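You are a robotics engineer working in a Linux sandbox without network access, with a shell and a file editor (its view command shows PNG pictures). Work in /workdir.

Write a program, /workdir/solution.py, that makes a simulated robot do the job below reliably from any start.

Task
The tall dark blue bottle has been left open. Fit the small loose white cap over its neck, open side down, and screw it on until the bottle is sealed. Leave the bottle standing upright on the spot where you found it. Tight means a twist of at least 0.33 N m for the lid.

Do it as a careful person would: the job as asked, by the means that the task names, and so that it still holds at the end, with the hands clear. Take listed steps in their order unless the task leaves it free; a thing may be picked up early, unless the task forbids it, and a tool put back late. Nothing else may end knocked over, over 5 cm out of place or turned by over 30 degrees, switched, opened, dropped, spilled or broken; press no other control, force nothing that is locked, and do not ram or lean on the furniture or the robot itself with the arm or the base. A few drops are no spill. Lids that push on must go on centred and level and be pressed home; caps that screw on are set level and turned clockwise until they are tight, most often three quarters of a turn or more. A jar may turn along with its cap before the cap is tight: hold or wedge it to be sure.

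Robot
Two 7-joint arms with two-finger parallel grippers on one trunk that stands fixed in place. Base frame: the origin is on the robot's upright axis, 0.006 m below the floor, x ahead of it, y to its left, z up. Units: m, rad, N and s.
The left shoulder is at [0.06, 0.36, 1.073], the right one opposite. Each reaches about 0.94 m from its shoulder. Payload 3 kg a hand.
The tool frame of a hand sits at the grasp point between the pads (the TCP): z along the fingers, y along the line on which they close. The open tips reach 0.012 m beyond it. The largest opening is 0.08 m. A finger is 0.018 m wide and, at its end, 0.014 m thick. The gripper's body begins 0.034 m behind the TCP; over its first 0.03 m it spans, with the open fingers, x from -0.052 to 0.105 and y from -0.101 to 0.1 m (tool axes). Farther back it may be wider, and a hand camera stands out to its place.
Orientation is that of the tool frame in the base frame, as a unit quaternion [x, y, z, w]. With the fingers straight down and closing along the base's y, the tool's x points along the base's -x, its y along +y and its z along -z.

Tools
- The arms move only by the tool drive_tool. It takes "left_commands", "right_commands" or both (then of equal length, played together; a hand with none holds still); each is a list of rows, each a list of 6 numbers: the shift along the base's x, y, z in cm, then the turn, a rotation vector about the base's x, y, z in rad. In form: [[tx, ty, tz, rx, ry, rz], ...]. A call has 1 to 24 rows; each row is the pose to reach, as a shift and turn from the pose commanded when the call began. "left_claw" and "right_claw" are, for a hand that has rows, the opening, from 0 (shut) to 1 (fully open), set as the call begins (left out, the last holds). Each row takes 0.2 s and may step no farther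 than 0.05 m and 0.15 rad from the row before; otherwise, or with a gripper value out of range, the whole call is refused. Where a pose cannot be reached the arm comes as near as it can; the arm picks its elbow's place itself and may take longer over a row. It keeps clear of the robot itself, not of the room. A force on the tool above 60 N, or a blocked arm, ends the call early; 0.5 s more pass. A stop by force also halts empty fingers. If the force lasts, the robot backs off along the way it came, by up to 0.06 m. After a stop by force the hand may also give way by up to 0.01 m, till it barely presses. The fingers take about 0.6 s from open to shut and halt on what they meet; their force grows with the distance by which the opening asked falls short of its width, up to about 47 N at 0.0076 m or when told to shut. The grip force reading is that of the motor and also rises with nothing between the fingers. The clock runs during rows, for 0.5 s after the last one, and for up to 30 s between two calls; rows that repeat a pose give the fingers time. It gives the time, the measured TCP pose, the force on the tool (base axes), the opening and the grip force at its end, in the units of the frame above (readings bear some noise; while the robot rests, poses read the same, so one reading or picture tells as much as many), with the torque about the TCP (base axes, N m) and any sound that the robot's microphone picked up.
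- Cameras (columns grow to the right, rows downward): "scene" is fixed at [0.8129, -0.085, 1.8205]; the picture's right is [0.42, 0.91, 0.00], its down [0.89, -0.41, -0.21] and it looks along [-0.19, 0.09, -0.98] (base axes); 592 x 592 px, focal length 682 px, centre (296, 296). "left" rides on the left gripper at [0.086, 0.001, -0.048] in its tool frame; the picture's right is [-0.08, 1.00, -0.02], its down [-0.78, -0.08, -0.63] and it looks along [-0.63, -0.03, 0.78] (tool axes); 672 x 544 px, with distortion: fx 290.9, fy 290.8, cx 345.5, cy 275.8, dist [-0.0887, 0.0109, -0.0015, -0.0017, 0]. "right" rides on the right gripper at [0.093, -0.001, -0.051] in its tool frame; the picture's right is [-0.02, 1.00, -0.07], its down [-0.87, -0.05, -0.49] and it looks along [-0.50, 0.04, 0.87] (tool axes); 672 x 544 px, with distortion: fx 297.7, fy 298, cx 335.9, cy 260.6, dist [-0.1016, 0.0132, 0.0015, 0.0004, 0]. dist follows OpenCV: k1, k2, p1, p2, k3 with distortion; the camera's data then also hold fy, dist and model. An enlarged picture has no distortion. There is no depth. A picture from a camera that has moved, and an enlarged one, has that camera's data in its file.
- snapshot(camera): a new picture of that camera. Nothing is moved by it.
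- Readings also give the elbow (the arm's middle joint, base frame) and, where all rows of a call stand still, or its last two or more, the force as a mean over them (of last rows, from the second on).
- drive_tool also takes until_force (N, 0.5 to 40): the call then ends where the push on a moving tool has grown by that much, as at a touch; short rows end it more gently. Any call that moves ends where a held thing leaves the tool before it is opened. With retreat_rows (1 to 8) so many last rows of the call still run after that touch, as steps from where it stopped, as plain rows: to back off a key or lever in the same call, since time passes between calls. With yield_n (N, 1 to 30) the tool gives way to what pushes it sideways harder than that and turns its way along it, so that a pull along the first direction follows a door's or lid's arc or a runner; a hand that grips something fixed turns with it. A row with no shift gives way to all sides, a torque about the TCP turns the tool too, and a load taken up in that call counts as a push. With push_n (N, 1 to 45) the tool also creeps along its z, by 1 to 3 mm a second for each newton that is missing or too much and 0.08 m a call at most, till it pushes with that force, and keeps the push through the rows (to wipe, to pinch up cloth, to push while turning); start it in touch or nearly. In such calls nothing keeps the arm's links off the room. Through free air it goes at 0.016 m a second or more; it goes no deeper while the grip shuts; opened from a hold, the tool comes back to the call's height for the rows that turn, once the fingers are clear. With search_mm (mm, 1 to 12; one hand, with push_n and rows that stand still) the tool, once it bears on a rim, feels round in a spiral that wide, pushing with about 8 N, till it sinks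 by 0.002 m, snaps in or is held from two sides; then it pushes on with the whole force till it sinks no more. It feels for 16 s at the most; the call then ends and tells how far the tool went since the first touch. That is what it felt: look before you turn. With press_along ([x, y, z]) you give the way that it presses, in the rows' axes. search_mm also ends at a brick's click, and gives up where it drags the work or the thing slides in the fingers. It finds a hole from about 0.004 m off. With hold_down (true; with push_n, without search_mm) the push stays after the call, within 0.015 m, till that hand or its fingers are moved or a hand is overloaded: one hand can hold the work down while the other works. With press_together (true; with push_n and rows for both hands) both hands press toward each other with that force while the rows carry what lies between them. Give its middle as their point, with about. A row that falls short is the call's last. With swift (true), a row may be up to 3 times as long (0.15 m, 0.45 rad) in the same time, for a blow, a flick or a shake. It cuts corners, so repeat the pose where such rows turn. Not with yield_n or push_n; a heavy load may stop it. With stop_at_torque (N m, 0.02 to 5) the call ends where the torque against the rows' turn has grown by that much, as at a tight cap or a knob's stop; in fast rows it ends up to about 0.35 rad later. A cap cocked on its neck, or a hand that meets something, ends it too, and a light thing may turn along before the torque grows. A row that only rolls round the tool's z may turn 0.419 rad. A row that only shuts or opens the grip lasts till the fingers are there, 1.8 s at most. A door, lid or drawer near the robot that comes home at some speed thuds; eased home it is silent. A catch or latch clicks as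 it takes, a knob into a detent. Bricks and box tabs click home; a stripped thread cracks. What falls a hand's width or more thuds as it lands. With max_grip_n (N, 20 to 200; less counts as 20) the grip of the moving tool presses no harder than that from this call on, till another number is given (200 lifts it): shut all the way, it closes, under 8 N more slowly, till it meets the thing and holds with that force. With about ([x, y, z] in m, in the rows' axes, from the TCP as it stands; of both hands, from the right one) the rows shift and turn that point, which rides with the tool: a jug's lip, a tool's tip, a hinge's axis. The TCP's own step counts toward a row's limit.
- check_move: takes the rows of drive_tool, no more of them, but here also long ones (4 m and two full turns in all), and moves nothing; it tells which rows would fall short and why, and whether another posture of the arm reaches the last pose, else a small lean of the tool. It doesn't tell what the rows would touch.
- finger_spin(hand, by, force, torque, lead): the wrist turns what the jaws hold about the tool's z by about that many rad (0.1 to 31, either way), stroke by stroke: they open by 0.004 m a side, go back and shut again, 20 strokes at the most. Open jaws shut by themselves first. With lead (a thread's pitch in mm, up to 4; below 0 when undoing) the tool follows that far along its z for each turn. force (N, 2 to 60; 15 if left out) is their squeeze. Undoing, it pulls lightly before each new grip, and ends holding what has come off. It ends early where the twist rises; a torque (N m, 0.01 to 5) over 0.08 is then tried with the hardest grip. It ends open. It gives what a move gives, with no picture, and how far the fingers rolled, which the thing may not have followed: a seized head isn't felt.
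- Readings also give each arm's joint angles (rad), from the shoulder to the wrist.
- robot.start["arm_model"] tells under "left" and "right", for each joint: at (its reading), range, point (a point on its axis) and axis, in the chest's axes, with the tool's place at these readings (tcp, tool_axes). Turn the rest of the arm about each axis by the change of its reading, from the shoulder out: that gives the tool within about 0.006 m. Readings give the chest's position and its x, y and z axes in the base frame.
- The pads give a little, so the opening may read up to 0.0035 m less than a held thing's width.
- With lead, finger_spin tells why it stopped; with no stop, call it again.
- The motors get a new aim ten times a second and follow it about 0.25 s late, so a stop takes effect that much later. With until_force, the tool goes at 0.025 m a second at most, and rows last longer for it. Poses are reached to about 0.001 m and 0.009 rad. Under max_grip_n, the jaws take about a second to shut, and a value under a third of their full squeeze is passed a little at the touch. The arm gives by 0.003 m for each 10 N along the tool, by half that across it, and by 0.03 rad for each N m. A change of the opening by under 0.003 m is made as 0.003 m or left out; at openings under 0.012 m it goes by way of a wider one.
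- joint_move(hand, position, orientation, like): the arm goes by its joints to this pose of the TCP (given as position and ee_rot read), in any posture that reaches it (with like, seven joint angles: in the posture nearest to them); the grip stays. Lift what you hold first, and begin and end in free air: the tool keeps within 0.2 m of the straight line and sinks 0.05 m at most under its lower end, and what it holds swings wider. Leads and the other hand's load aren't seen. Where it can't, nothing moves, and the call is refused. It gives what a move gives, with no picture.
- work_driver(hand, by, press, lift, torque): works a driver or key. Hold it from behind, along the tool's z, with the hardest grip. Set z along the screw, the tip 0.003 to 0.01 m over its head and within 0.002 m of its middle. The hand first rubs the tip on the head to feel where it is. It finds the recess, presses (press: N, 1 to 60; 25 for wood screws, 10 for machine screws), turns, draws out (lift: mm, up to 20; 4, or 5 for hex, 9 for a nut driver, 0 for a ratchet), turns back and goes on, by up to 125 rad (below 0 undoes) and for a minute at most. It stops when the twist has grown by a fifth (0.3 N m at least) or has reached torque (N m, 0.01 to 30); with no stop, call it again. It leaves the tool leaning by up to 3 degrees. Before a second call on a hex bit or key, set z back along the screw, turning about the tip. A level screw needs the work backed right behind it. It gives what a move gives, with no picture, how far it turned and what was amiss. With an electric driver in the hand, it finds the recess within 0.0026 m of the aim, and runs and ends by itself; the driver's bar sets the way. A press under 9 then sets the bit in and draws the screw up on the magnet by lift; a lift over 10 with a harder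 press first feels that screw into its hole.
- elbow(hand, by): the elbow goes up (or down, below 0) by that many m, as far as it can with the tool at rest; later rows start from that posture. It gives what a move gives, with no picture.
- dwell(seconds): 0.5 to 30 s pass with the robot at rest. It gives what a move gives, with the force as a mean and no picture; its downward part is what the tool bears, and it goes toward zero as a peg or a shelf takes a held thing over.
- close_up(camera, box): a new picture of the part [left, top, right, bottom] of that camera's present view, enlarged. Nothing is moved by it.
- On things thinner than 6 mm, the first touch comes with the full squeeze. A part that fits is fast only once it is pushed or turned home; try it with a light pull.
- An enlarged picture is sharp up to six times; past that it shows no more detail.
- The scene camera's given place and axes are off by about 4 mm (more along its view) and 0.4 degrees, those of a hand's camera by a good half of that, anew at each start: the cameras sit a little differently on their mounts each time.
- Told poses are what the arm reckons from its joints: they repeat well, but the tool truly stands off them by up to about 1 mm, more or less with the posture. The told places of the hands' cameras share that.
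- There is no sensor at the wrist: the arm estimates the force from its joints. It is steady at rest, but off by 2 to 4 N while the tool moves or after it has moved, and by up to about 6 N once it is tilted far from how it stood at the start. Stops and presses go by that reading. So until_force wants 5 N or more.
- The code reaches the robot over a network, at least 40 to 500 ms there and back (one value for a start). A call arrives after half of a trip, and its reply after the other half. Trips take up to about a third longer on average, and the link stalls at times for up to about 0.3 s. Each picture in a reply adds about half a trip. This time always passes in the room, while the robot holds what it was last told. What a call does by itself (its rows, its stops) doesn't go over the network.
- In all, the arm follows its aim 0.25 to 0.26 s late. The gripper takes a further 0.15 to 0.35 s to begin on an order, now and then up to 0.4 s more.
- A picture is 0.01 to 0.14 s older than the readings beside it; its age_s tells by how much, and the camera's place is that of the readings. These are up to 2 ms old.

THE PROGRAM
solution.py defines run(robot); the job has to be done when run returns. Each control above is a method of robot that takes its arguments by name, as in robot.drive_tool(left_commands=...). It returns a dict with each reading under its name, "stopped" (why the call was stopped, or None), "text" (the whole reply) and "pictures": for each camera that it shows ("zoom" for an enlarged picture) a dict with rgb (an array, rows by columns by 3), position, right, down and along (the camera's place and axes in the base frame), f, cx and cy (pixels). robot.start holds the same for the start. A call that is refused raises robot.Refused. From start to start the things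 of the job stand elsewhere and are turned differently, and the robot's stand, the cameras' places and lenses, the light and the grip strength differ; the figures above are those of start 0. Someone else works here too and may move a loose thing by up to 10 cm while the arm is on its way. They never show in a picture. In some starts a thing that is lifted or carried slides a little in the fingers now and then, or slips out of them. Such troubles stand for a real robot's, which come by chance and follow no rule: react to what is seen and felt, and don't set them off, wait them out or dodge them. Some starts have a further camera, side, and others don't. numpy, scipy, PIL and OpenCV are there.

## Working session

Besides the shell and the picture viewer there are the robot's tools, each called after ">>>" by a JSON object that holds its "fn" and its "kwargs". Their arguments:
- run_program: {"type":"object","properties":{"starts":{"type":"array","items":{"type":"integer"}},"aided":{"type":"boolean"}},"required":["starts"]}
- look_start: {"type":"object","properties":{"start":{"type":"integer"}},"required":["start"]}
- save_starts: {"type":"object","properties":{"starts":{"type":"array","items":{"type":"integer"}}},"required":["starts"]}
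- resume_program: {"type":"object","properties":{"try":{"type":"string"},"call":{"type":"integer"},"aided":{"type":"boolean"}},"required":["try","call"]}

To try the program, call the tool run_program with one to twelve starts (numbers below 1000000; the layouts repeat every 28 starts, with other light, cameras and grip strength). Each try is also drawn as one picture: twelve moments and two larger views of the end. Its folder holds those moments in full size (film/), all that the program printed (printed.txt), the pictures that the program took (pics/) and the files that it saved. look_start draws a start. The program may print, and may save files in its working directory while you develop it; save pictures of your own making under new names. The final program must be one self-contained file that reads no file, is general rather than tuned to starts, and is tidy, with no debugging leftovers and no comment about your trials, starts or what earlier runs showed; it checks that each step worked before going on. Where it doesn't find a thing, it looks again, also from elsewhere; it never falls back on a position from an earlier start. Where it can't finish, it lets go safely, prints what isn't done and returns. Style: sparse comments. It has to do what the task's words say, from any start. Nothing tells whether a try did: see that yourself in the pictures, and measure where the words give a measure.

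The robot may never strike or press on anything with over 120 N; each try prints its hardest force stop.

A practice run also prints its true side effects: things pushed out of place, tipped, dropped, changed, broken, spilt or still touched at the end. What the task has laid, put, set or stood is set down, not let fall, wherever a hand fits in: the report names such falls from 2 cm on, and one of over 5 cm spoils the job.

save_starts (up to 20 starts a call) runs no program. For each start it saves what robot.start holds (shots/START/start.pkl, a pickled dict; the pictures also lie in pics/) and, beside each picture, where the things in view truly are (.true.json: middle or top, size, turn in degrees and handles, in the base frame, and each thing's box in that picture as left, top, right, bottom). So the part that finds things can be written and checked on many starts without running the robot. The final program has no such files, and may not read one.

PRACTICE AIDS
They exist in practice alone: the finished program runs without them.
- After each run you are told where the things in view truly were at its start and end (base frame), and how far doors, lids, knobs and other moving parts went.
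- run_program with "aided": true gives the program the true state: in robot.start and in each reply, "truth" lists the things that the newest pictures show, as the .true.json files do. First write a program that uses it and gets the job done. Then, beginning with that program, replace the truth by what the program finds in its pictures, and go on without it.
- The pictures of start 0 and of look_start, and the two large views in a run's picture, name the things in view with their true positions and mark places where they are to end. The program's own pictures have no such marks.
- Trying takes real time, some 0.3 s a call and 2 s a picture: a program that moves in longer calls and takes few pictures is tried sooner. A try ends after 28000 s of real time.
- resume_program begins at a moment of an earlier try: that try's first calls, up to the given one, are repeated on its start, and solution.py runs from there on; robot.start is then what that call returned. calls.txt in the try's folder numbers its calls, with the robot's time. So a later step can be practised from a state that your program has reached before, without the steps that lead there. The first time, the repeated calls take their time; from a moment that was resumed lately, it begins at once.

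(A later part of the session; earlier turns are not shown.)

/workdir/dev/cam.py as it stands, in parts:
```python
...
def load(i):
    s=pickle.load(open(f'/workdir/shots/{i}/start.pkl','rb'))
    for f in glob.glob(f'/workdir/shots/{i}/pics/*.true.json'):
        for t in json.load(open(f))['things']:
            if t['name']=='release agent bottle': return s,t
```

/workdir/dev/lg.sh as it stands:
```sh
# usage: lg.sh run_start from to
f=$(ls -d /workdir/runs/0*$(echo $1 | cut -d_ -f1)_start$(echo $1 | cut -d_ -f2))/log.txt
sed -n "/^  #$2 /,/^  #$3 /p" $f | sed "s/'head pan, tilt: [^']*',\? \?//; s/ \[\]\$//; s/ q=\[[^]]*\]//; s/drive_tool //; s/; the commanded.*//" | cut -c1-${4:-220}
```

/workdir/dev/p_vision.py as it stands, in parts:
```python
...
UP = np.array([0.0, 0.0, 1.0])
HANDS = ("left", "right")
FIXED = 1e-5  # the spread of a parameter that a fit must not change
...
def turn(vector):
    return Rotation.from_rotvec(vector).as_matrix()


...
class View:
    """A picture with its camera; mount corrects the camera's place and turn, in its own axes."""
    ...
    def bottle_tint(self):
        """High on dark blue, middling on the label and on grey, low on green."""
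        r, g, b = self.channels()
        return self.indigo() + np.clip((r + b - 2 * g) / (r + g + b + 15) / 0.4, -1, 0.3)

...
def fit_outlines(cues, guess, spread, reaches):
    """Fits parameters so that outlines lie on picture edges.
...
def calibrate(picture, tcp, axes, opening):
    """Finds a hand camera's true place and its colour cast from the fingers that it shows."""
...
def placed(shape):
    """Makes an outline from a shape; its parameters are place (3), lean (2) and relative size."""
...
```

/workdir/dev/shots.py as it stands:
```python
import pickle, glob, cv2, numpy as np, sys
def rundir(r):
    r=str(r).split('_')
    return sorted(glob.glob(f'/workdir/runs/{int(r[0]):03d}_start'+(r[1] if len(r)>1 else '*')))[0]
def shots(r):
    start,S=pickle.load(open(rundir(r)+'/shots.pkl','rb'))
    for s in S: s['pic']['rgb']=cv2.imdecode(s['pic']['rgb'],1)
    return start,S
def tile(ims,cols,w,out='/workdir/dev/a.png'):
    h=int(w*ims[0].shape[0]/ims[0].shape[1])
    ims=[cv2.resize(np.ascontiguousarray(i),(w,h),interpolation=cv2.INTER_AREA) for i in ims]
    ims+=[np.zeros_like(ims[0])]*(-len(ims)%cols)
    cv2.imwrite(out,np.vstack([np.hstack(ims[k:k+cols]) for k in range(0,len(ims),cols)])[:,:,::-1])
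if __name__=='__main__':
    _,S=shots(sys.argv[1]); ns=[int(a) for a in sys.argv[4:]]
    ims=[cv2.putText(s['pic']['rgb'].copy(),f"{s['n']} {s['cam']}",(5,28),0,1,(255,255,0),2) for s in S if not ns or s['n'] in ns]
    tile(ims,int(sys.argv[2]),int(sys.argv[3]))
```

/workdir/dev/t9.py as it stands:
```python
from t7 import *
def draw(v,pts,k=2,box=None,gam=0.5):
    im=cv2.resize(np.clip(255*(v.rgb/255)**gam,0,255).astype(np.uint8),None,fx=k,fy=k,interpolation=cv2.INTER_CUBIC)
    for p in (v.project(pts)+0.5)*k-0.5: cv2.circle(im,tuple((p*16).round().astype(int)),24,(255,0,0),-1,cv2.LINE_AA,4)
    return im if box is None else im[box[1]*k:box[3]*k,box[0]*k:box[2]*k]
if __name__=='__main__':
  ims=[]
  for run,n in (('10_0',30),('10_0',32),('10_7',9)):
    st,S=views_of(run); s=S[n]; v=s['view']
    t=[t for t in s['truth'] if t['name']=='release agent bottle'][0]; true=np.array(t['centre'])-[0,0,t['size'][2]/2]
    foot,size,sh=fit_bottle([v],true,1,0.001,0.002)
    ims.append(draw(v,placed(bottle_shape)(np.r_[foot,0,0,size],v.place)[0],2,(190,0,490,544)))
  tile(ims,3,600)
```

View /workdir/dev/a.png

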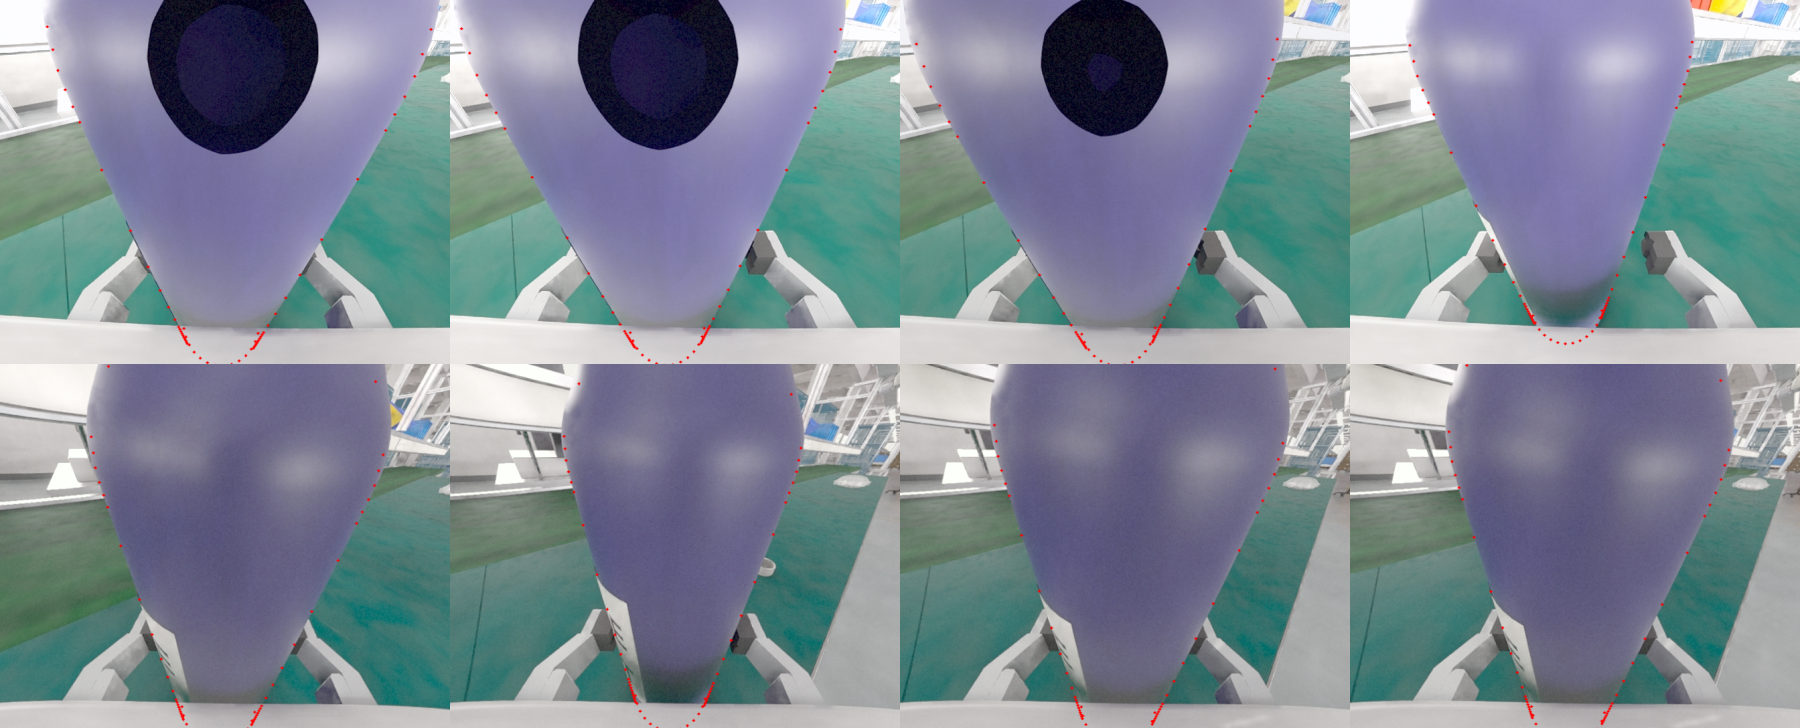

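```bash
cd /workdir; cat > dev/t21.py <<'E'
from t7 import *
import glob
R=[]
fs=sorted(glob.glob('/workdir/shots/*/start.pkl'))+sorted(glob.glob('/workdir/runs/015*/shots.pkl'))
for f in fs:
    st=pickle.load(open(f,'rb'))
    if isinstance(st,tuple): st=st[0]
    for h in HANDS:
        ax=Rotation.from_quat(st[h+'_ee_rot']).as_matrix(); p=st['pictures'][h]
        c=(np.array(p['position'])-st[h+'_position'])@ax; a=np.array(p['along'])@ax
        R.append((c[2],c[0],c[1],np.degrees(np.arctan2(-a[0],a[2])),f.split('/')[-2],h))
R.sort()
for r in R[:3]+R[-14:]: print(np.round(r[:4],4),r[4:])
E
cd dev; python3 t21.py
```

```text
[-0.0549  0.0868  0.0026 32.5209] ('015_start117', 'right')
[-0.0546  0.0885  0.0049 33.2968] ('17', 'right')
[-0.0545  0.0912  0.0047 30.3121] ('29', 'right')
[-0.0472  0.0914  0.0052 33.1054] ('26', 'left')
[-0.0471  0.0836  0.0021 38.1419] ('7', 'left')
[-0.0468  0.0851 -0.0018 31.4679] ('23', 'left')
[-0.0468  0.0884 -0.0026 37.0866] ('41', 'left')
[-0.0467  0.0827  0.     29.1592] ('31', 'left')
[-0.0467  0.087  -0.0057 30.4001] ('13', 'left')
[-0.0467  0.0884 -0.0017 37.5836] ('35', 'left')
[-0.0467  0.0888 -0.0046 33.1345] ('015_start117', 'left')
[-0.0467  0.0864 -0.0028 31.2961] ('19', 'left')
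[-0.0465  0.087   0.0014 38.6453] ('0', 'left')
[-0.0464  0.0892 -0.005  37.881 ] ('2', 'left')
[-0.0464  0.0882  0.0036 37.3159] ('27', 'left')
[-0.0464  0.0882 -0.0029 30.0946] ('37', 'left')
[-0.0463  0.084  -0.0029 39.0579] ('3', 'left')
```

```bash
cd /workdir; cat > dev/t22.py <<'E'
from t9 import *
def near(v,foot):
    cue=(v,v.bottle_tint(),0.5,placed(bottle_shape))
    return fit_outlines([cue],np.r_[foot,0,0,1],[0.005,0.005,FIXED,0.03,0.03,FIXED],(0.012,0.005,0.002))
for run in ['15_%d'%k for k in range(107,119)]:
    st,S=shots(run)
    L={}
    for h in HANDS:
        m,g,_=calibrate(st['pictures'][h],np.array(st[h+'_position']),Rotation.from_quat(st[h+'_ee_rot']).as_matrix(),st[h+'_opening']); L[h]=(m,g)
    for s in S:
        h=s['cam']
        if h not in HANDS: continue
        ax=Rotation.from_quat(s['now'][h+'_ee_rot']).as_matrix(); p=np.array(s['now'][h+'_position'])
        if abs(ax[2,2])>.3 or s['now'][h+'_opening']>0.075: continue
        v=View(s['pic'],*L[h]); foot=np.r_[(p+0.0045*ax[:,2])[:2],p[2]-0.1]
        b,sh=near(v,foot)
        a=turn([b[3],b[4],0])@UP
        print(run,s['n'],h,'cam',(v.place-p)@ax*1000,'fit',(b[:3]+0.1*a-p)@ax*1000,'tilt',np.degrees(a@ax)[1:],sh,s['now'][h+'_opening'],s['now'][h+'_finger_force'])
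E
cd dev; python3 t22.py; cd ..; python3 - <<'E'
import cv2
im=cv2.imread(sorted(__import__('glob').glob('/workdir/runs/015_start109/film/*'))[8]); print(im.shape, sorted(__import__('glob').glob('/workdir/runs/015_start109/film/*')))
cv2.imwrite('/workdir/dev/a.png',cv2.resize(im[340:560,200:460],None,fx=4,fy=4,interpolation=cv2.INTER_CUBIC))
E
```

```text
15_107 16 left cam [ 94.2614  -0.8681 -52.1622] fit [-0.0005  0.3352  3.2006] tilt [ 0.3492 -0.0111] [0.2133] 0.0691 64.6
15_108 16 left cam [ 86.1106  -2.9676 -51.7054] fit [ 0.0189 -0.2457  4.1234] tilt [0.0161 0.0116] [0.2133] 0.0688 46.8
15_109 16 left cam [ 90.197    3.981  -50.8638] fit [-0.0059  0.0998  3.1863] tilt [0.3623 0.2126] [0.2267] 0.0692 35.0
15_110 40 right cam [ 86.1214   3.0582 -51.2464] fit [-0.0356  1.9139  5.5287] tilt [-0.992 -0.796] [0.1867] 0.0681 65.8
15_111 16 left cam [ 95.2588   1.5243 -53.9414] fit [0.0001 0.1163 3.7285] tilt [0.0093 0.3719] [0.2533] 0.0689 67.1
15_111 69 left cam [ 95.3172   1.7216 -53.6717] fit [0.0062 0.168  4.3079] tilt [-0.3133  0.1437] [0.2933] 0.0689 66.7
15_112 44 right cam [ 94.9172  -2.611  -52.3094] fit [-0.0077 -0.1626  3.5935] tilt [-0.0474  0.5192] [0.2] 0.0686 43.6
15_113 16 left cam [ 89.8692  -5.5142 -53.4242] fit [-0.0037 -0.7401  4.4103] tilt [0.1956 0.439 ] [0.16] 0.0688 50.5
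15_114 42 right cam [ 81.3345   4.0305 -46.3574] fit [-0.0007  0.4533  4.1306] tilt [0.0431 0.2142] [0.16] 0.0675 49.9
15_114 63 right cam [ 81.0362   4.3963 -46.0474] fit [-0.0015  0.8759  4.3994] tilt [0.058  0.3033] [0.1733] 0.0675 49.6
15_115 16 left cam [ 83.0788   3.4939 -47.9205] fit [-0.0039  1.0157  3.1947] tilt [0.1265 0.4535] [0.1733] 0.0688 66.1
15_115 75 left cam [ 83.2063   3.0715 -47.9011] fit [0.0043 0.5579 4.1963] tilt [0.204 0.346] [0.2267] 0.068 65.5
15_115 120 left cam [ 83.213    2.8816 -47.8998] fit [-0.1194 -3.6866  6.8084] tilt [2.1314 1.8177] [0.1333] 0.0677 65.4
15_115 156 left cam [ 83.0195   3.0191 -48.0726] fit [0.0019 0.7475 3.3927] tilt [-0.1438  0.242 ] [0.1867] 0.0673 66.1
15_116 16 left cam [ 90.05    -2.7294 -52.4767] fit [-0.0006 -0.0918  3.3098] tilt [ 0.0309 -0.2261] [0.1733] 0.0688 52.5
15_117 15 right cam [ 86.0434   1.7324 -54.1823] fit [-0.0011  0.2448  2.1713] tilt [0.2446 0.2612] [0.1467] 0.0673 35.8
15_117 52 left cam [ 91.0681  -3.1922 -51.6617] fit [-0.0042  0.0838  2.1314] tilt [-0.5249  0.1206] [0.2] 0.068 35.9
15_117 91 left cam [ 91.2888  -2.6238 -51.7583] fit [0.0051 0.479  3.0789] tilt [-0.5487 -0.0952] [0.2133] 0.068 36.2
15_118 16 left cam [ 88.3565  -1.0053 -53.4939] fit [-0.0058  0.368   3.8254] tilt [0.0768 0.5627] [0.2] 0.0672 35.4
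(400, 640, 3) ['/workdir/runs/015_start109/film/00_0s.png', '/workdir/runs/015_start109/film/01_18s.png', '/workdir/runs/015_start109/film/02_35s.png', '/workdir/runs/015_start109/film/03_54s.png', '/workdir/runs/015_start109/film/04_74s.png', '/workdir/runs/015_start109/film/05_93s.png', '/workdir/runs/015_start109/film/06_115s.png', '/workdir/runs/015_start109/film/07_139s.png', '/workdir/runs/015_start109/film/08_168s.png', '/workdir/runs/015_start109/film/09_192s.png', '/workdir/runs/015_start109/film/10_228s.png', '/workdir/runs/015_start109/film/11_253s.png']
```

View /workdir/dev/a.png

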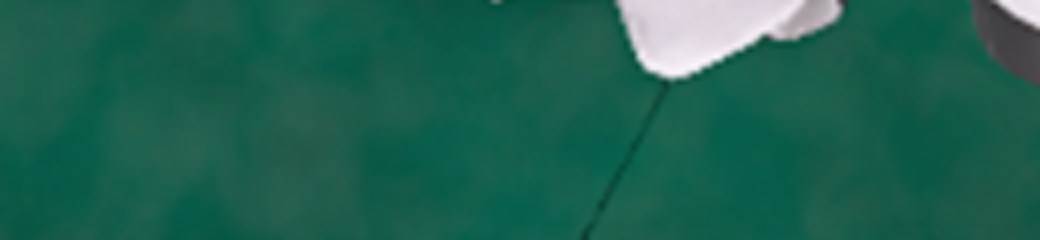

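```bash
cd /workdir; grep -n "sunk" runs/015_start114/log.txt; sh dev/lg.sh 15_114 100 150 210 | grep -v " snap "
```

```text
158:sunk 0.0091 3
184:sunk 0.0086 2
  #100 t=204.1 {'max_grip_n': 20, 'left_claw': 0.0} L [0.7171, 0.2389, 0.7593] F[0.5, -1.7, 0.9] T[0.26, 0.08, 0.25] o=0.0367 g=19.5 
  #101 t=206.3  L [0.7174, 0.2389, 0.7845] F[1.6, -0.6, 0.7] T[0.17, 0.31, -0.21] o=0.0367 g=18.9 
  #102 t=210.5  L [0.7171, 0.239, 1.0641] F[0.9, -2.3, 0.2] T[0.23, 0.19, -0.23] o=0.0365 g=18.5 
  #103 t=214.0  L [0.7417, 0.0496, 1.043] F[1.8, -1.0, 2.3] T[0.19, 0.23, -0.1] o=0.0365 g=17.7 
held cap [-0.6453 -0.5298  8.947 ] [ 0.05   -0.2637] 0.86
mouth [ 0.7389  0.0484  0.9915  0.     -0.      0.9907] 0.9833333333333333
miss [ -3.1737  -0.4575 -34.7883] False
  #105 t=217.0  L [0.738, 0.0492, 1.0139] F[-0.4, -0.2, 1.2] T[0.25, 0.03, 0.0] o=0.0365 g=18.5 
held cap [-1.1127 -0.3335 11.2268] [-0.1299 -0.2148] 0.94
mouth [ 0.7393  0.0482  0.9916  0.     -0.      0.9903] 1.0
miss [ 0.4938 -0.1938 -3.3314] False
  #107 t=219.4  L [0.7389, 0.0493, 1.0146] F[0.8, 0.1, 1.7] T[-0.01, 0.07, 0.0] o=0.0365 g=17.2 
held cap [-0.901  -0.1373 11.5735] [-0.0899 -0.8374] 0.96
mouth [ 0.739   0.0485  0.9913 -0.      0.      0.9879] 1.0
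miss [-0.8712 -0.2759 -3.9534] False
  #109 t=222.0  L [0.7378, 0.0491, 1.0157] F[-0.3, -0.6, 2.3] T[0.24, 0.06, -0.19] o=0.0365 g=17.7 
held cap [-1.2899 -0.1466 11.5714] [-0.0518 -1.0879] 0.88
mouth [ 0.7392  0.0484  0.9915 -0.      0.      0.989 ] 1.0
miss [ 0.0908 -0.0283 -4.8994] False
  #111 t=227.4 {'until_force': 6} L [0.7383, 0.0488, 1.0017] F[0.5, -0.7, 3.5] T[0.01, 0.17, 0.1] o=0.0365 g=17.8 ["stopped in row 18 (left hand): the force on the tool changed by as much as was asked
sunk 0.0091 3
  #112 t=230.0 {'max_grip_n': 200, 'left_claw': 0.7} L [0.7383, 0.0488, 1.0017] F[0.9, -2.2, -0.5] T[0.44, 0.08, -0.11] o=0.0565 g=0.1 
  #113 t=233.0  L [0.7398, 0.0491, 0.9966] F[0.6, 1.8, 1.8] T[-0.17, 0.05, -0.12] o=0.0565 g=0.0 
seat [ 0.7341  0.0459  0.9924  0.0732 -0.1235  0.9892] 0.66 0.9914848293865024 0.0 depth 0.006822258195299878
  #115 t=274.2 finger_spin {'by': -7.0, 'force': 20, 'lead': -3.8, 'torque': 1.5} L [0.7414, 0.0499, 1.0007] F[-0.3, -0.9, 0.9] T[0.34, 0.06, -0.05] o=0.057 g=0.1 ['fingers rolled: -6.999', 'strokes: 3']
  #116 t=277.7 {'max_grip_n': 20, 'left_claw': 0.0} L [0.7412, 0.05, 1.0008] F[-0.7, -0.9, 0.8] T[0.37, 0.09, -0.09] o=0.037 g=18.6 
  #117 t=280.8 {'until_force': 12} L [0.7414, 0.0495, 1.0161] F[-0.2, -2.9, 0.5] T[0.42, -0.01, -0.12] o=0.037 g=18.3 
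  #118 t=283.2  L [0.7417, 0.05, 1.0404] F[-1.2, -2.8, 1.2] T[0.4, -0.15, -0.3] o=0.0367 g=16.8 
  #119 t=285.0  L [0.7418, 0.0497, 1.0646] F[0.1, -2.0, 0.2] T[0.29, 0.08, -0.01] o=0.0367 g=17.4 
  #120 t=290.3  L [0.7392, 0.0488, 1.0433] F[1.5, -2.0, 2.1] T[0.39, 0.18, -0.06] o=0.0367 g=17.0 
held cap [ 4.2599 -0.3081 14.7714] [ 0.3388 -0.5656] 0.86
mouth [ 0.7392  0.0481  0.9916 -0.      0.      0.9918] 1.0
miss [  3.83    -2.1996 -29.1855] False
  #122 t=293.6  L [0.743, 0.0465, 1.0202] F[1.2, 0.1, 1.4] T[0.21, 0.05, 0.0] o=0.0367 g=17.0 
held cap [ 4.434  -0.481  14.6742] [0.7434 0.6604] 0.94
mouth [ 0.7391  0.048   0.9915 -0.      0.      0.9904] 0.9833333333333333
miss [ 0.4795 -0.0639 -6.2656] False
  #124 t=296.1  L [0.7432, 0.0463, 1.0182] F[0.7, -2.3, 1.1] T[0.44, 0.05, -0.04] o=0.0367 g=17.3 
held cap [ 4.0431 -0.1629 14.431 ] [ 0.4165 -0.0132] 0.88
mouth [ 0.7394  0.0482  0.9916 -0.     -0.      0.9919] 1.0
miss [-0.0778  0.2784 -4.3645] False
  #126 t=301.2 {'until_force': 6} L [0.7429, 0.0464, 1.0052] F[-1.4, -2.0, 1.3] T[0.27, 0.1, 0.14] o=0.0367 g=16.6 ["stopped in row 16 (left hand): the force on the tool changed by as much as was asked
sunk 0.0086 2
  #127 t=303.7 {'max_grip_n': 200, 'left_claw': 0.7} L [0.743, 0.0464, 1.0052] F[-0.9, -2.2, 1.2] T[0.32, 0.09, 0.13] o=0.0558 g=0.1 
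  #128 t=306.7  L [0.7399, 0.0479, 0.9974] F[0.9, -0.6, 1.3] T[0.14, 0.26, 0.0] o=0.0558 g=0.0 
seat [0.7394 0.0469 0.9902 0.0003 0.0034 0.9892] 0.98 0.9923168851166533 0.8666666666666667 depth 0.009834926640386286
  #130 t=311.0 {'max_grip_n': 20, 'left_claw': 0.0} L [0.7398, 0.0478, 0.9973] F[1.2, -0.6, 1.6] T[0.13, 0.27, 0.01] o=0.037 g=19.5 
  #131 t=313.0 {'push_n': 5} L [0.7398, 0.0476, 0.9971] F[1.9, -0.2, 5.8] T[0.2, 0.37, 0.1] o=0.037 g=20.1 
  #132 t=315.1 {'push_n': 5} L [0.7397, 0.048, 0.9965] F[0.1, -2.0, 4.8] T[0.39, 0.09, 0.05] o=0.037 g=19.0 
  #133 t=317.1 {'push_n': 5} L [0.7397, 0.0481, 0.9962] F[-1.2, -0.4, 4.2] T[0.19, 0.07, 0.01] o=0.037 g=19.0 
  #134 t=319.1 {'push_n': 5} L [0.7398, 0.048, 0.9962] F[1.0, -0.5, 6.1] T[0.3, 0.15, 0.15] o=0.037 g=19.6 
stroke 20 [0.03 0.06 0.04 0.06] idle -0.02
  #135 t=322.2 {'max_grip_n': 200, 'left_claw': 0.7} L [0.7398, 0.0482, 0.9962] F[0.6, -1.1, 1.1] T[0.35, 0.04, 0.14] o=0.056 g=0.1 
  #136 t=326.6  L [0.7394, 0.0464, 0.9932] F[1.0, 0.3, 0.9] T[0.07, 0.19, -0.07] o=0.056 g=0.1 
  #137 t=328.2  L [0.7393, 0.0477, 0.9962] F[0.6, 0.0, -0.8] T[0.08, 0.13, -0.12] o=0.056 g=0.1 
seat [0.7394 0.0472 0.9891 0.0008 0.0021 0.9892] 0.9 0.9923532535454669 0.8666666666666667 depth 0.011026913101768475
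  #139 t=332.4 {'max_grip_n': 20, 'left_claw': 0.0} L [0.7391, 0.0472, 0.9959] F[0.7, 1.4, 0.2] T[0.09, 0.2, -0.13] o=0.0367 g=17.6 
  #140 t=334.3 {'push_n': 5} L [0.7393, 0.0474, 0.9957] F[-1.6, -1.8, 4.4] T[0.61, 0.0, -0.16] o=0.0367 g=17.4 
  #141 t=336.3 {'push_n': 5} L [0.7397, 0.0482, 0.9954] F[-0.9, -1.1, 4.1] T[0.03, 0.19, -0.04] o=0.0367 g=18.0 
  #142 t=338.4 {'push_n': 5} L [0.7394, 0.0478, 0.9951] F[1.0, 0.2, 4.6] T[-0.05, 0.45, -0.1] o=0.0367 g=17.6 
  #143 t=340.3 {'push_n': 5} L [0.7395, 0.0483, 0.9947] F[0.4, -0.2, 5.7] T[0.27, 0.52, 0.08] o=0.0367 g=17.7 
stroke 20 [-0.01  0.07  0.06  0.14] idle -0.14
  #144 t=343.3 {'max_grip_n': 200, 'left_claw': 0.7} L [0.7395, 0.0486, 0.9946] F[0.4, -0.9, 1.2] T[0.18, 0.11, 0.07] o=0.0558 g=0.0 
  #145 t=347.8  L [0.7389, 0.0455, 0.9922] F[0.4, -0.3, 0.8] T[0.17, 0.07, 0.06] o=0.0558 g=0.0 
  #146 t=349.3  L [0.7396, 0.0474, 0.9948] F[-0.8, -1.5, 1.0] T[0.3, -0.09, -0.19] o=0.0558 g=0.1 
seat [ 0.7393  0.0473  0.9876 -0.0025  0.0016  0.9892] 0.88 0.9920889523996543 0.9333333333333333 depth 0.012193041014057014
  #148 t=353.6 {'max_grip_n': 20, 'left_claw': 0.0} L [0.7396, 0.0475, 0.9948] F[-0.8, -1.2, 1.0] T[0.31, -0.05, -0.18] o=0.037 g=19.2 
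  #149 t=355.7 {'push_n': 5} L [0.7394, 0.0476, 0.9945] F[1.0, -1.0, 4.1] T[0.28, 0.24, 0.06] o=0.037 g=19.3 
  #150 t=357.7 {'push_n': 5} L [0.7401, 0.0479, 0.9944] F[0.4, -1.8, 4.9] T[0.25, 0.11, 0.47] o=0.037 g=17.5 
```

```bash
cd /workdir; grep -n "Setback\|^recognise\|^Plan\|^check\|NOTE" runs/015_start115/log.txt | cut -c1-200; grep -B22 -A3 "NOTE edge" runs/015_start115/log.txt | cut -c1-170
```

```text
1:recognise [ 0.7416 -0.1995  0.7334] 1.0 [ 0.723  -0.0654  0.7412] 3.524665850094258 ('left', 'right')
4:Plan(cost=np.float64(0.3437240653706108), capper='right', mover='left', work_spot=array([ 0.7416, -0.1995,  0.7334]), cap_spot=array([ 0.75  , -0.41  ,  0.7412]), side_spot=array([0.86  , 0.01  , 0.
23:check cap None 0.0 ()
41:recognise [0.8579 0.0098 0.7365] 1.0 [ 0.7237 -0.066   0.7409] 3.4846370629740306 ('left', 'right')
42:Plan(cost=np.float64(-0.009570632881397867), capper='right', mover='left', work_spot=array([ 0.76  , -0.08  ,  0.7334]), cap_spot=array([ 0.76  , -0.28  ,  0.7409]), side_spot=None)
48:check cap [ 0.7269 -0.062   0.7412] 3.2067593198749833 ('scene', 'right', 'left', 'side')
49:check bottle [0.8582 0.0096 0.7368] 1.0
78:recognise [0.8576 0.0094 0.7371] 1.0 [ 0.7613 -0.2821  0.7414] 3.0 ('left', 'right')
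79:Plan(cost=np.float64(-0.1563886449941452), capper='right', mover='left', work_spot=array([ 0.76  , -0.09  ,  0.7359]), cap_spot=None, side_spot=None)
98:check cap [ 0.7617 -0.2822  0.7436] 2.9881740511687216 ('scene', 'right', 'left')
101:NOTE carry stopped in row 4 (left hand): the force on the tool changed by as much as was asked; the commanded pose now lies on the row's line, as far along as the tool got
110:NOTE carry stopped in row 14 (left hand): the force on the tool changed by as much as was asked; the commanded pose now lies on the row's line, as far along as the tool got
119:NOTE carry stopped in row 4 (left hand): the force on the tool changed by as much as was asked; the commanded pose now lies on the row's line, as far along as the tool got
149:Setback: the right hand did not get there: stopped in row 17 (right hand): the held thing left the tool; the commanded pose is now the measured one
167:recognise [ 0.7566 -0.0873  0.7364] 1.0 [ 0.7372 -0.3142  0.7422] 2.9915195947249402 ('left', 'right')
168:Plan(cost=np.float64(-0.3000000005960465), capper='right', mover='left', work_spot=array([ 0.7566, -0.0873,  0.7359]), cap_spot=None, side_spot=None)
197:Setback: the cap lies the other way up
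217:recognise [ 0.7568 -0.0872  0.7365] 1.0 [ 0.7373 -0.3144  0.7427] 2.99735795764182 ('left', 'right')
218:Plan(cost=np.float64(-0.2289840003307569), capper='right', mover='left', work_spot=array([ 0.7568, -0.0872,  0.7362]), cap_spot=array([ 0.76  , -0.33  ,  0.7427]), side_spot=None)
224:check cap [ 0.7376 -0.3134  0.7439] 3.0 ('scene', 'right', 'left')
225:check bottle [ 0.7557 -0.0866  0.7373] 1.0
249:NOTE edge 0.06 [ 0.7607 -0.3282  0.7567] [-0.0817 -0.9967  0.    ] 0.0
250:Setback: the cap is not where it was seen
266:recognise [ 0.7567 -0.0871  0.7364] 1.0 [ 0.7632 -0.3529  0.7424] 2.984121663164925 ('left', 'right')
267:Plan(cost=np.float64(-0.23826504974140195), capper='right', mover='left', work_spot=array([ 0.7567, -0.0871,  0.7358]), cap_spot=array([ 0.76  , -0.35  ,  0.7424]), side_spot=None)
273:check cap [ 0.7633 -0.3523  0.7435] 3.0 ('scene', 'right', 'left')
274:check bottle [ 0.7557 -0.0866  0.7366] 1.0
330:recognise [ 0.7567 -0.0872  0.7364] 1.0 [ 0.7615 -0.355   0.7417] 2.9829222365738524 ('left', 'right')
331:Plan(cost=np.float64(-0.3000000005960465), capper='right', mover='left', work_spot=array([ 0.7567, -0.0872,  0.7358]), cap_spot=None, side_spot=None)
415:NOTE stroke 200 [0.2  0.38 0.59 0.74] idle -0.07
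419:NOTE depth 12.3 lean 0.4
440:recognise [ 0.742  -0.1993  0.7349] 0.8666666666666667 None 0.0 ()
sight cap [ 0.7355 -0.313   0.7452  0.      0.      1.0168] 0.96
  #179 t=298.0 drive_tool {'right_claw': 1.0} R [0.7357, -0.3132, 0.8626] F[0.2, 0.7, 0.6] T[0.03, 0.08, -0.29] o=0.0799 g=0.1 q=[-0.0,0.6,0.1,1.7,-0.1,0.8,0.0] 
  #180 snap right 
sight cap [ 0.7348 -0.3124  0.7455  0.     -0.      0.9965] 0.96
  #181 t=300.0 drive_tool {'right_claw': 1.0} R [0.7347, -0.3119, 0.7875] F[0.4, 1.3, 0.0] T[-0.05, 0.08, -0.24] o=0.0799 g=0.0 q=[0.0,0.8,0.1,1.7,-0.1,0.7,0.1] 
  #182 snap right 
sight cap [ 0.7352 -0.3124  0.7443  0.      0.      0.9923] 1.0
  joint [ 0.7356 -0.3124  0.7438  0.      0.      1.0006] 0.98
  #183 t=302.7 drive_tool {'right_claw': 0.7} R [0.7355, -0.3124, 0.7513] F[0.8, -0.2, 0.8] T[0.17, 0.16, -0.15] o=0.0562 g=0.1 q=[0.0,0.9,0.1,1.6,-0.1,0.6,0.1] 
  #184 snap right 
sight cap [ 0.7361 -0.3122  0.7434 -0.     -0.      0.9999] 1.0
  joint [ 0.7359 -0.3123  0.7435  0.      0.      1.0005] 0.96
  #185 t=306.4 drive_tool {'max_grip_n': 20, 'right_claw': 0.0} R [0.7358, -0.3128, 0.7512] F[1.3, 0.3, 0.1] T[0.07, 0.21, -0.12] o=0.0364 g=18.5 q=[0.0,0.9,0.1,1.6,-0.1,
  #186 t=307.8 drive_tool  R [0.7357, -0.313, 0.759] F[0.3, 0.0, -1.3] T[0.07, 0.13, -0.39] o=0.0364 g=18.2 q=[0.0,0.8,0.1,1.6,-0.1,0.7,0.1] 
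  #187 t=309.2 drive_tool  R [0.7594, -0.3307, 0.7587] F[-0.4, -1.7, 0.7] T[0.25, 0.0, -0.4] o=0.0364 g=18.9 q=[-0.0,0.9,0.1,1.5,-0.1,0.7,0.0] 
  #188 t=312.1 drive_tool {'until_force': 6} R [0.7598, -0.3306, 0.7511] F[0.4, -1.4, 1.9] T[0.29, 0.14, -0.02] o=0.0364 g=18.5 q=[-0.0,0.9,0.1,1.5,-0.1,0.7,0.0] ["stoppe
  #189 t=314.4 drive_tool {'max_grip_n': 200, 'right_claw': 1.0} R [0.7598, -0.3306, 0.7512] F[0.2, -1.1, 1.4] T[0.22, 0.1, -0.02] o=0.0796 g=0.1 q=[-0.0,0.9,0.1,1.5,-0.1
  #190 t=316.2 drive_tool  R [0.7592, -0.3296, 0.7873] F[-0.5, -0.5, -1.2] T[0.09, -0.11, -0.39] o=0.0796 g=0.1 q=[-0.0,0.8,0.1,1.6,-0.1,0.7,0.0] 
  #191 t=317.4 drive_tool  R [0.7609, -0.3302, 0.7871] F[-0.9, -0.5, -0.3] T[0.01, -0.04, -0.4] o=0.0796 g=0.0 q=[-0.0,0.9,0.1,1.5,-0.1,0.8,0.0] 
  #192 t=322.0 drive_tool  R [0.76, -0.33, 0.7882] F[-0.8, 0.7, 1.0] T[0.0, 0.01, -0.23] o=0.0796 g=0.1 q=[0.2,0.9,-0.2,1.5,0.3,0.8,1.4] 
  #193 snap right 
sight cap [ 0.7548 -0.3187  0.7422  0.     -0.      1.0005] 0.06
NOTE edge 0.06 [ 0.7607 -0.3282  0.7567] [-0.0817 -0.9967  0.    ] 0.0
Setback: the cap is not where it was seen
  #194 snap scene 
  #195 snap right 
```

```bash
cd /workdir; python3 dev/shots.py 15_114 3 600 104 110 114 121 125 129; cp dev/a.png dev/b.png; python3 dev/shots.py 15_115 3 600 182 184 193 194 196 197
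```

```text
(no output)
```

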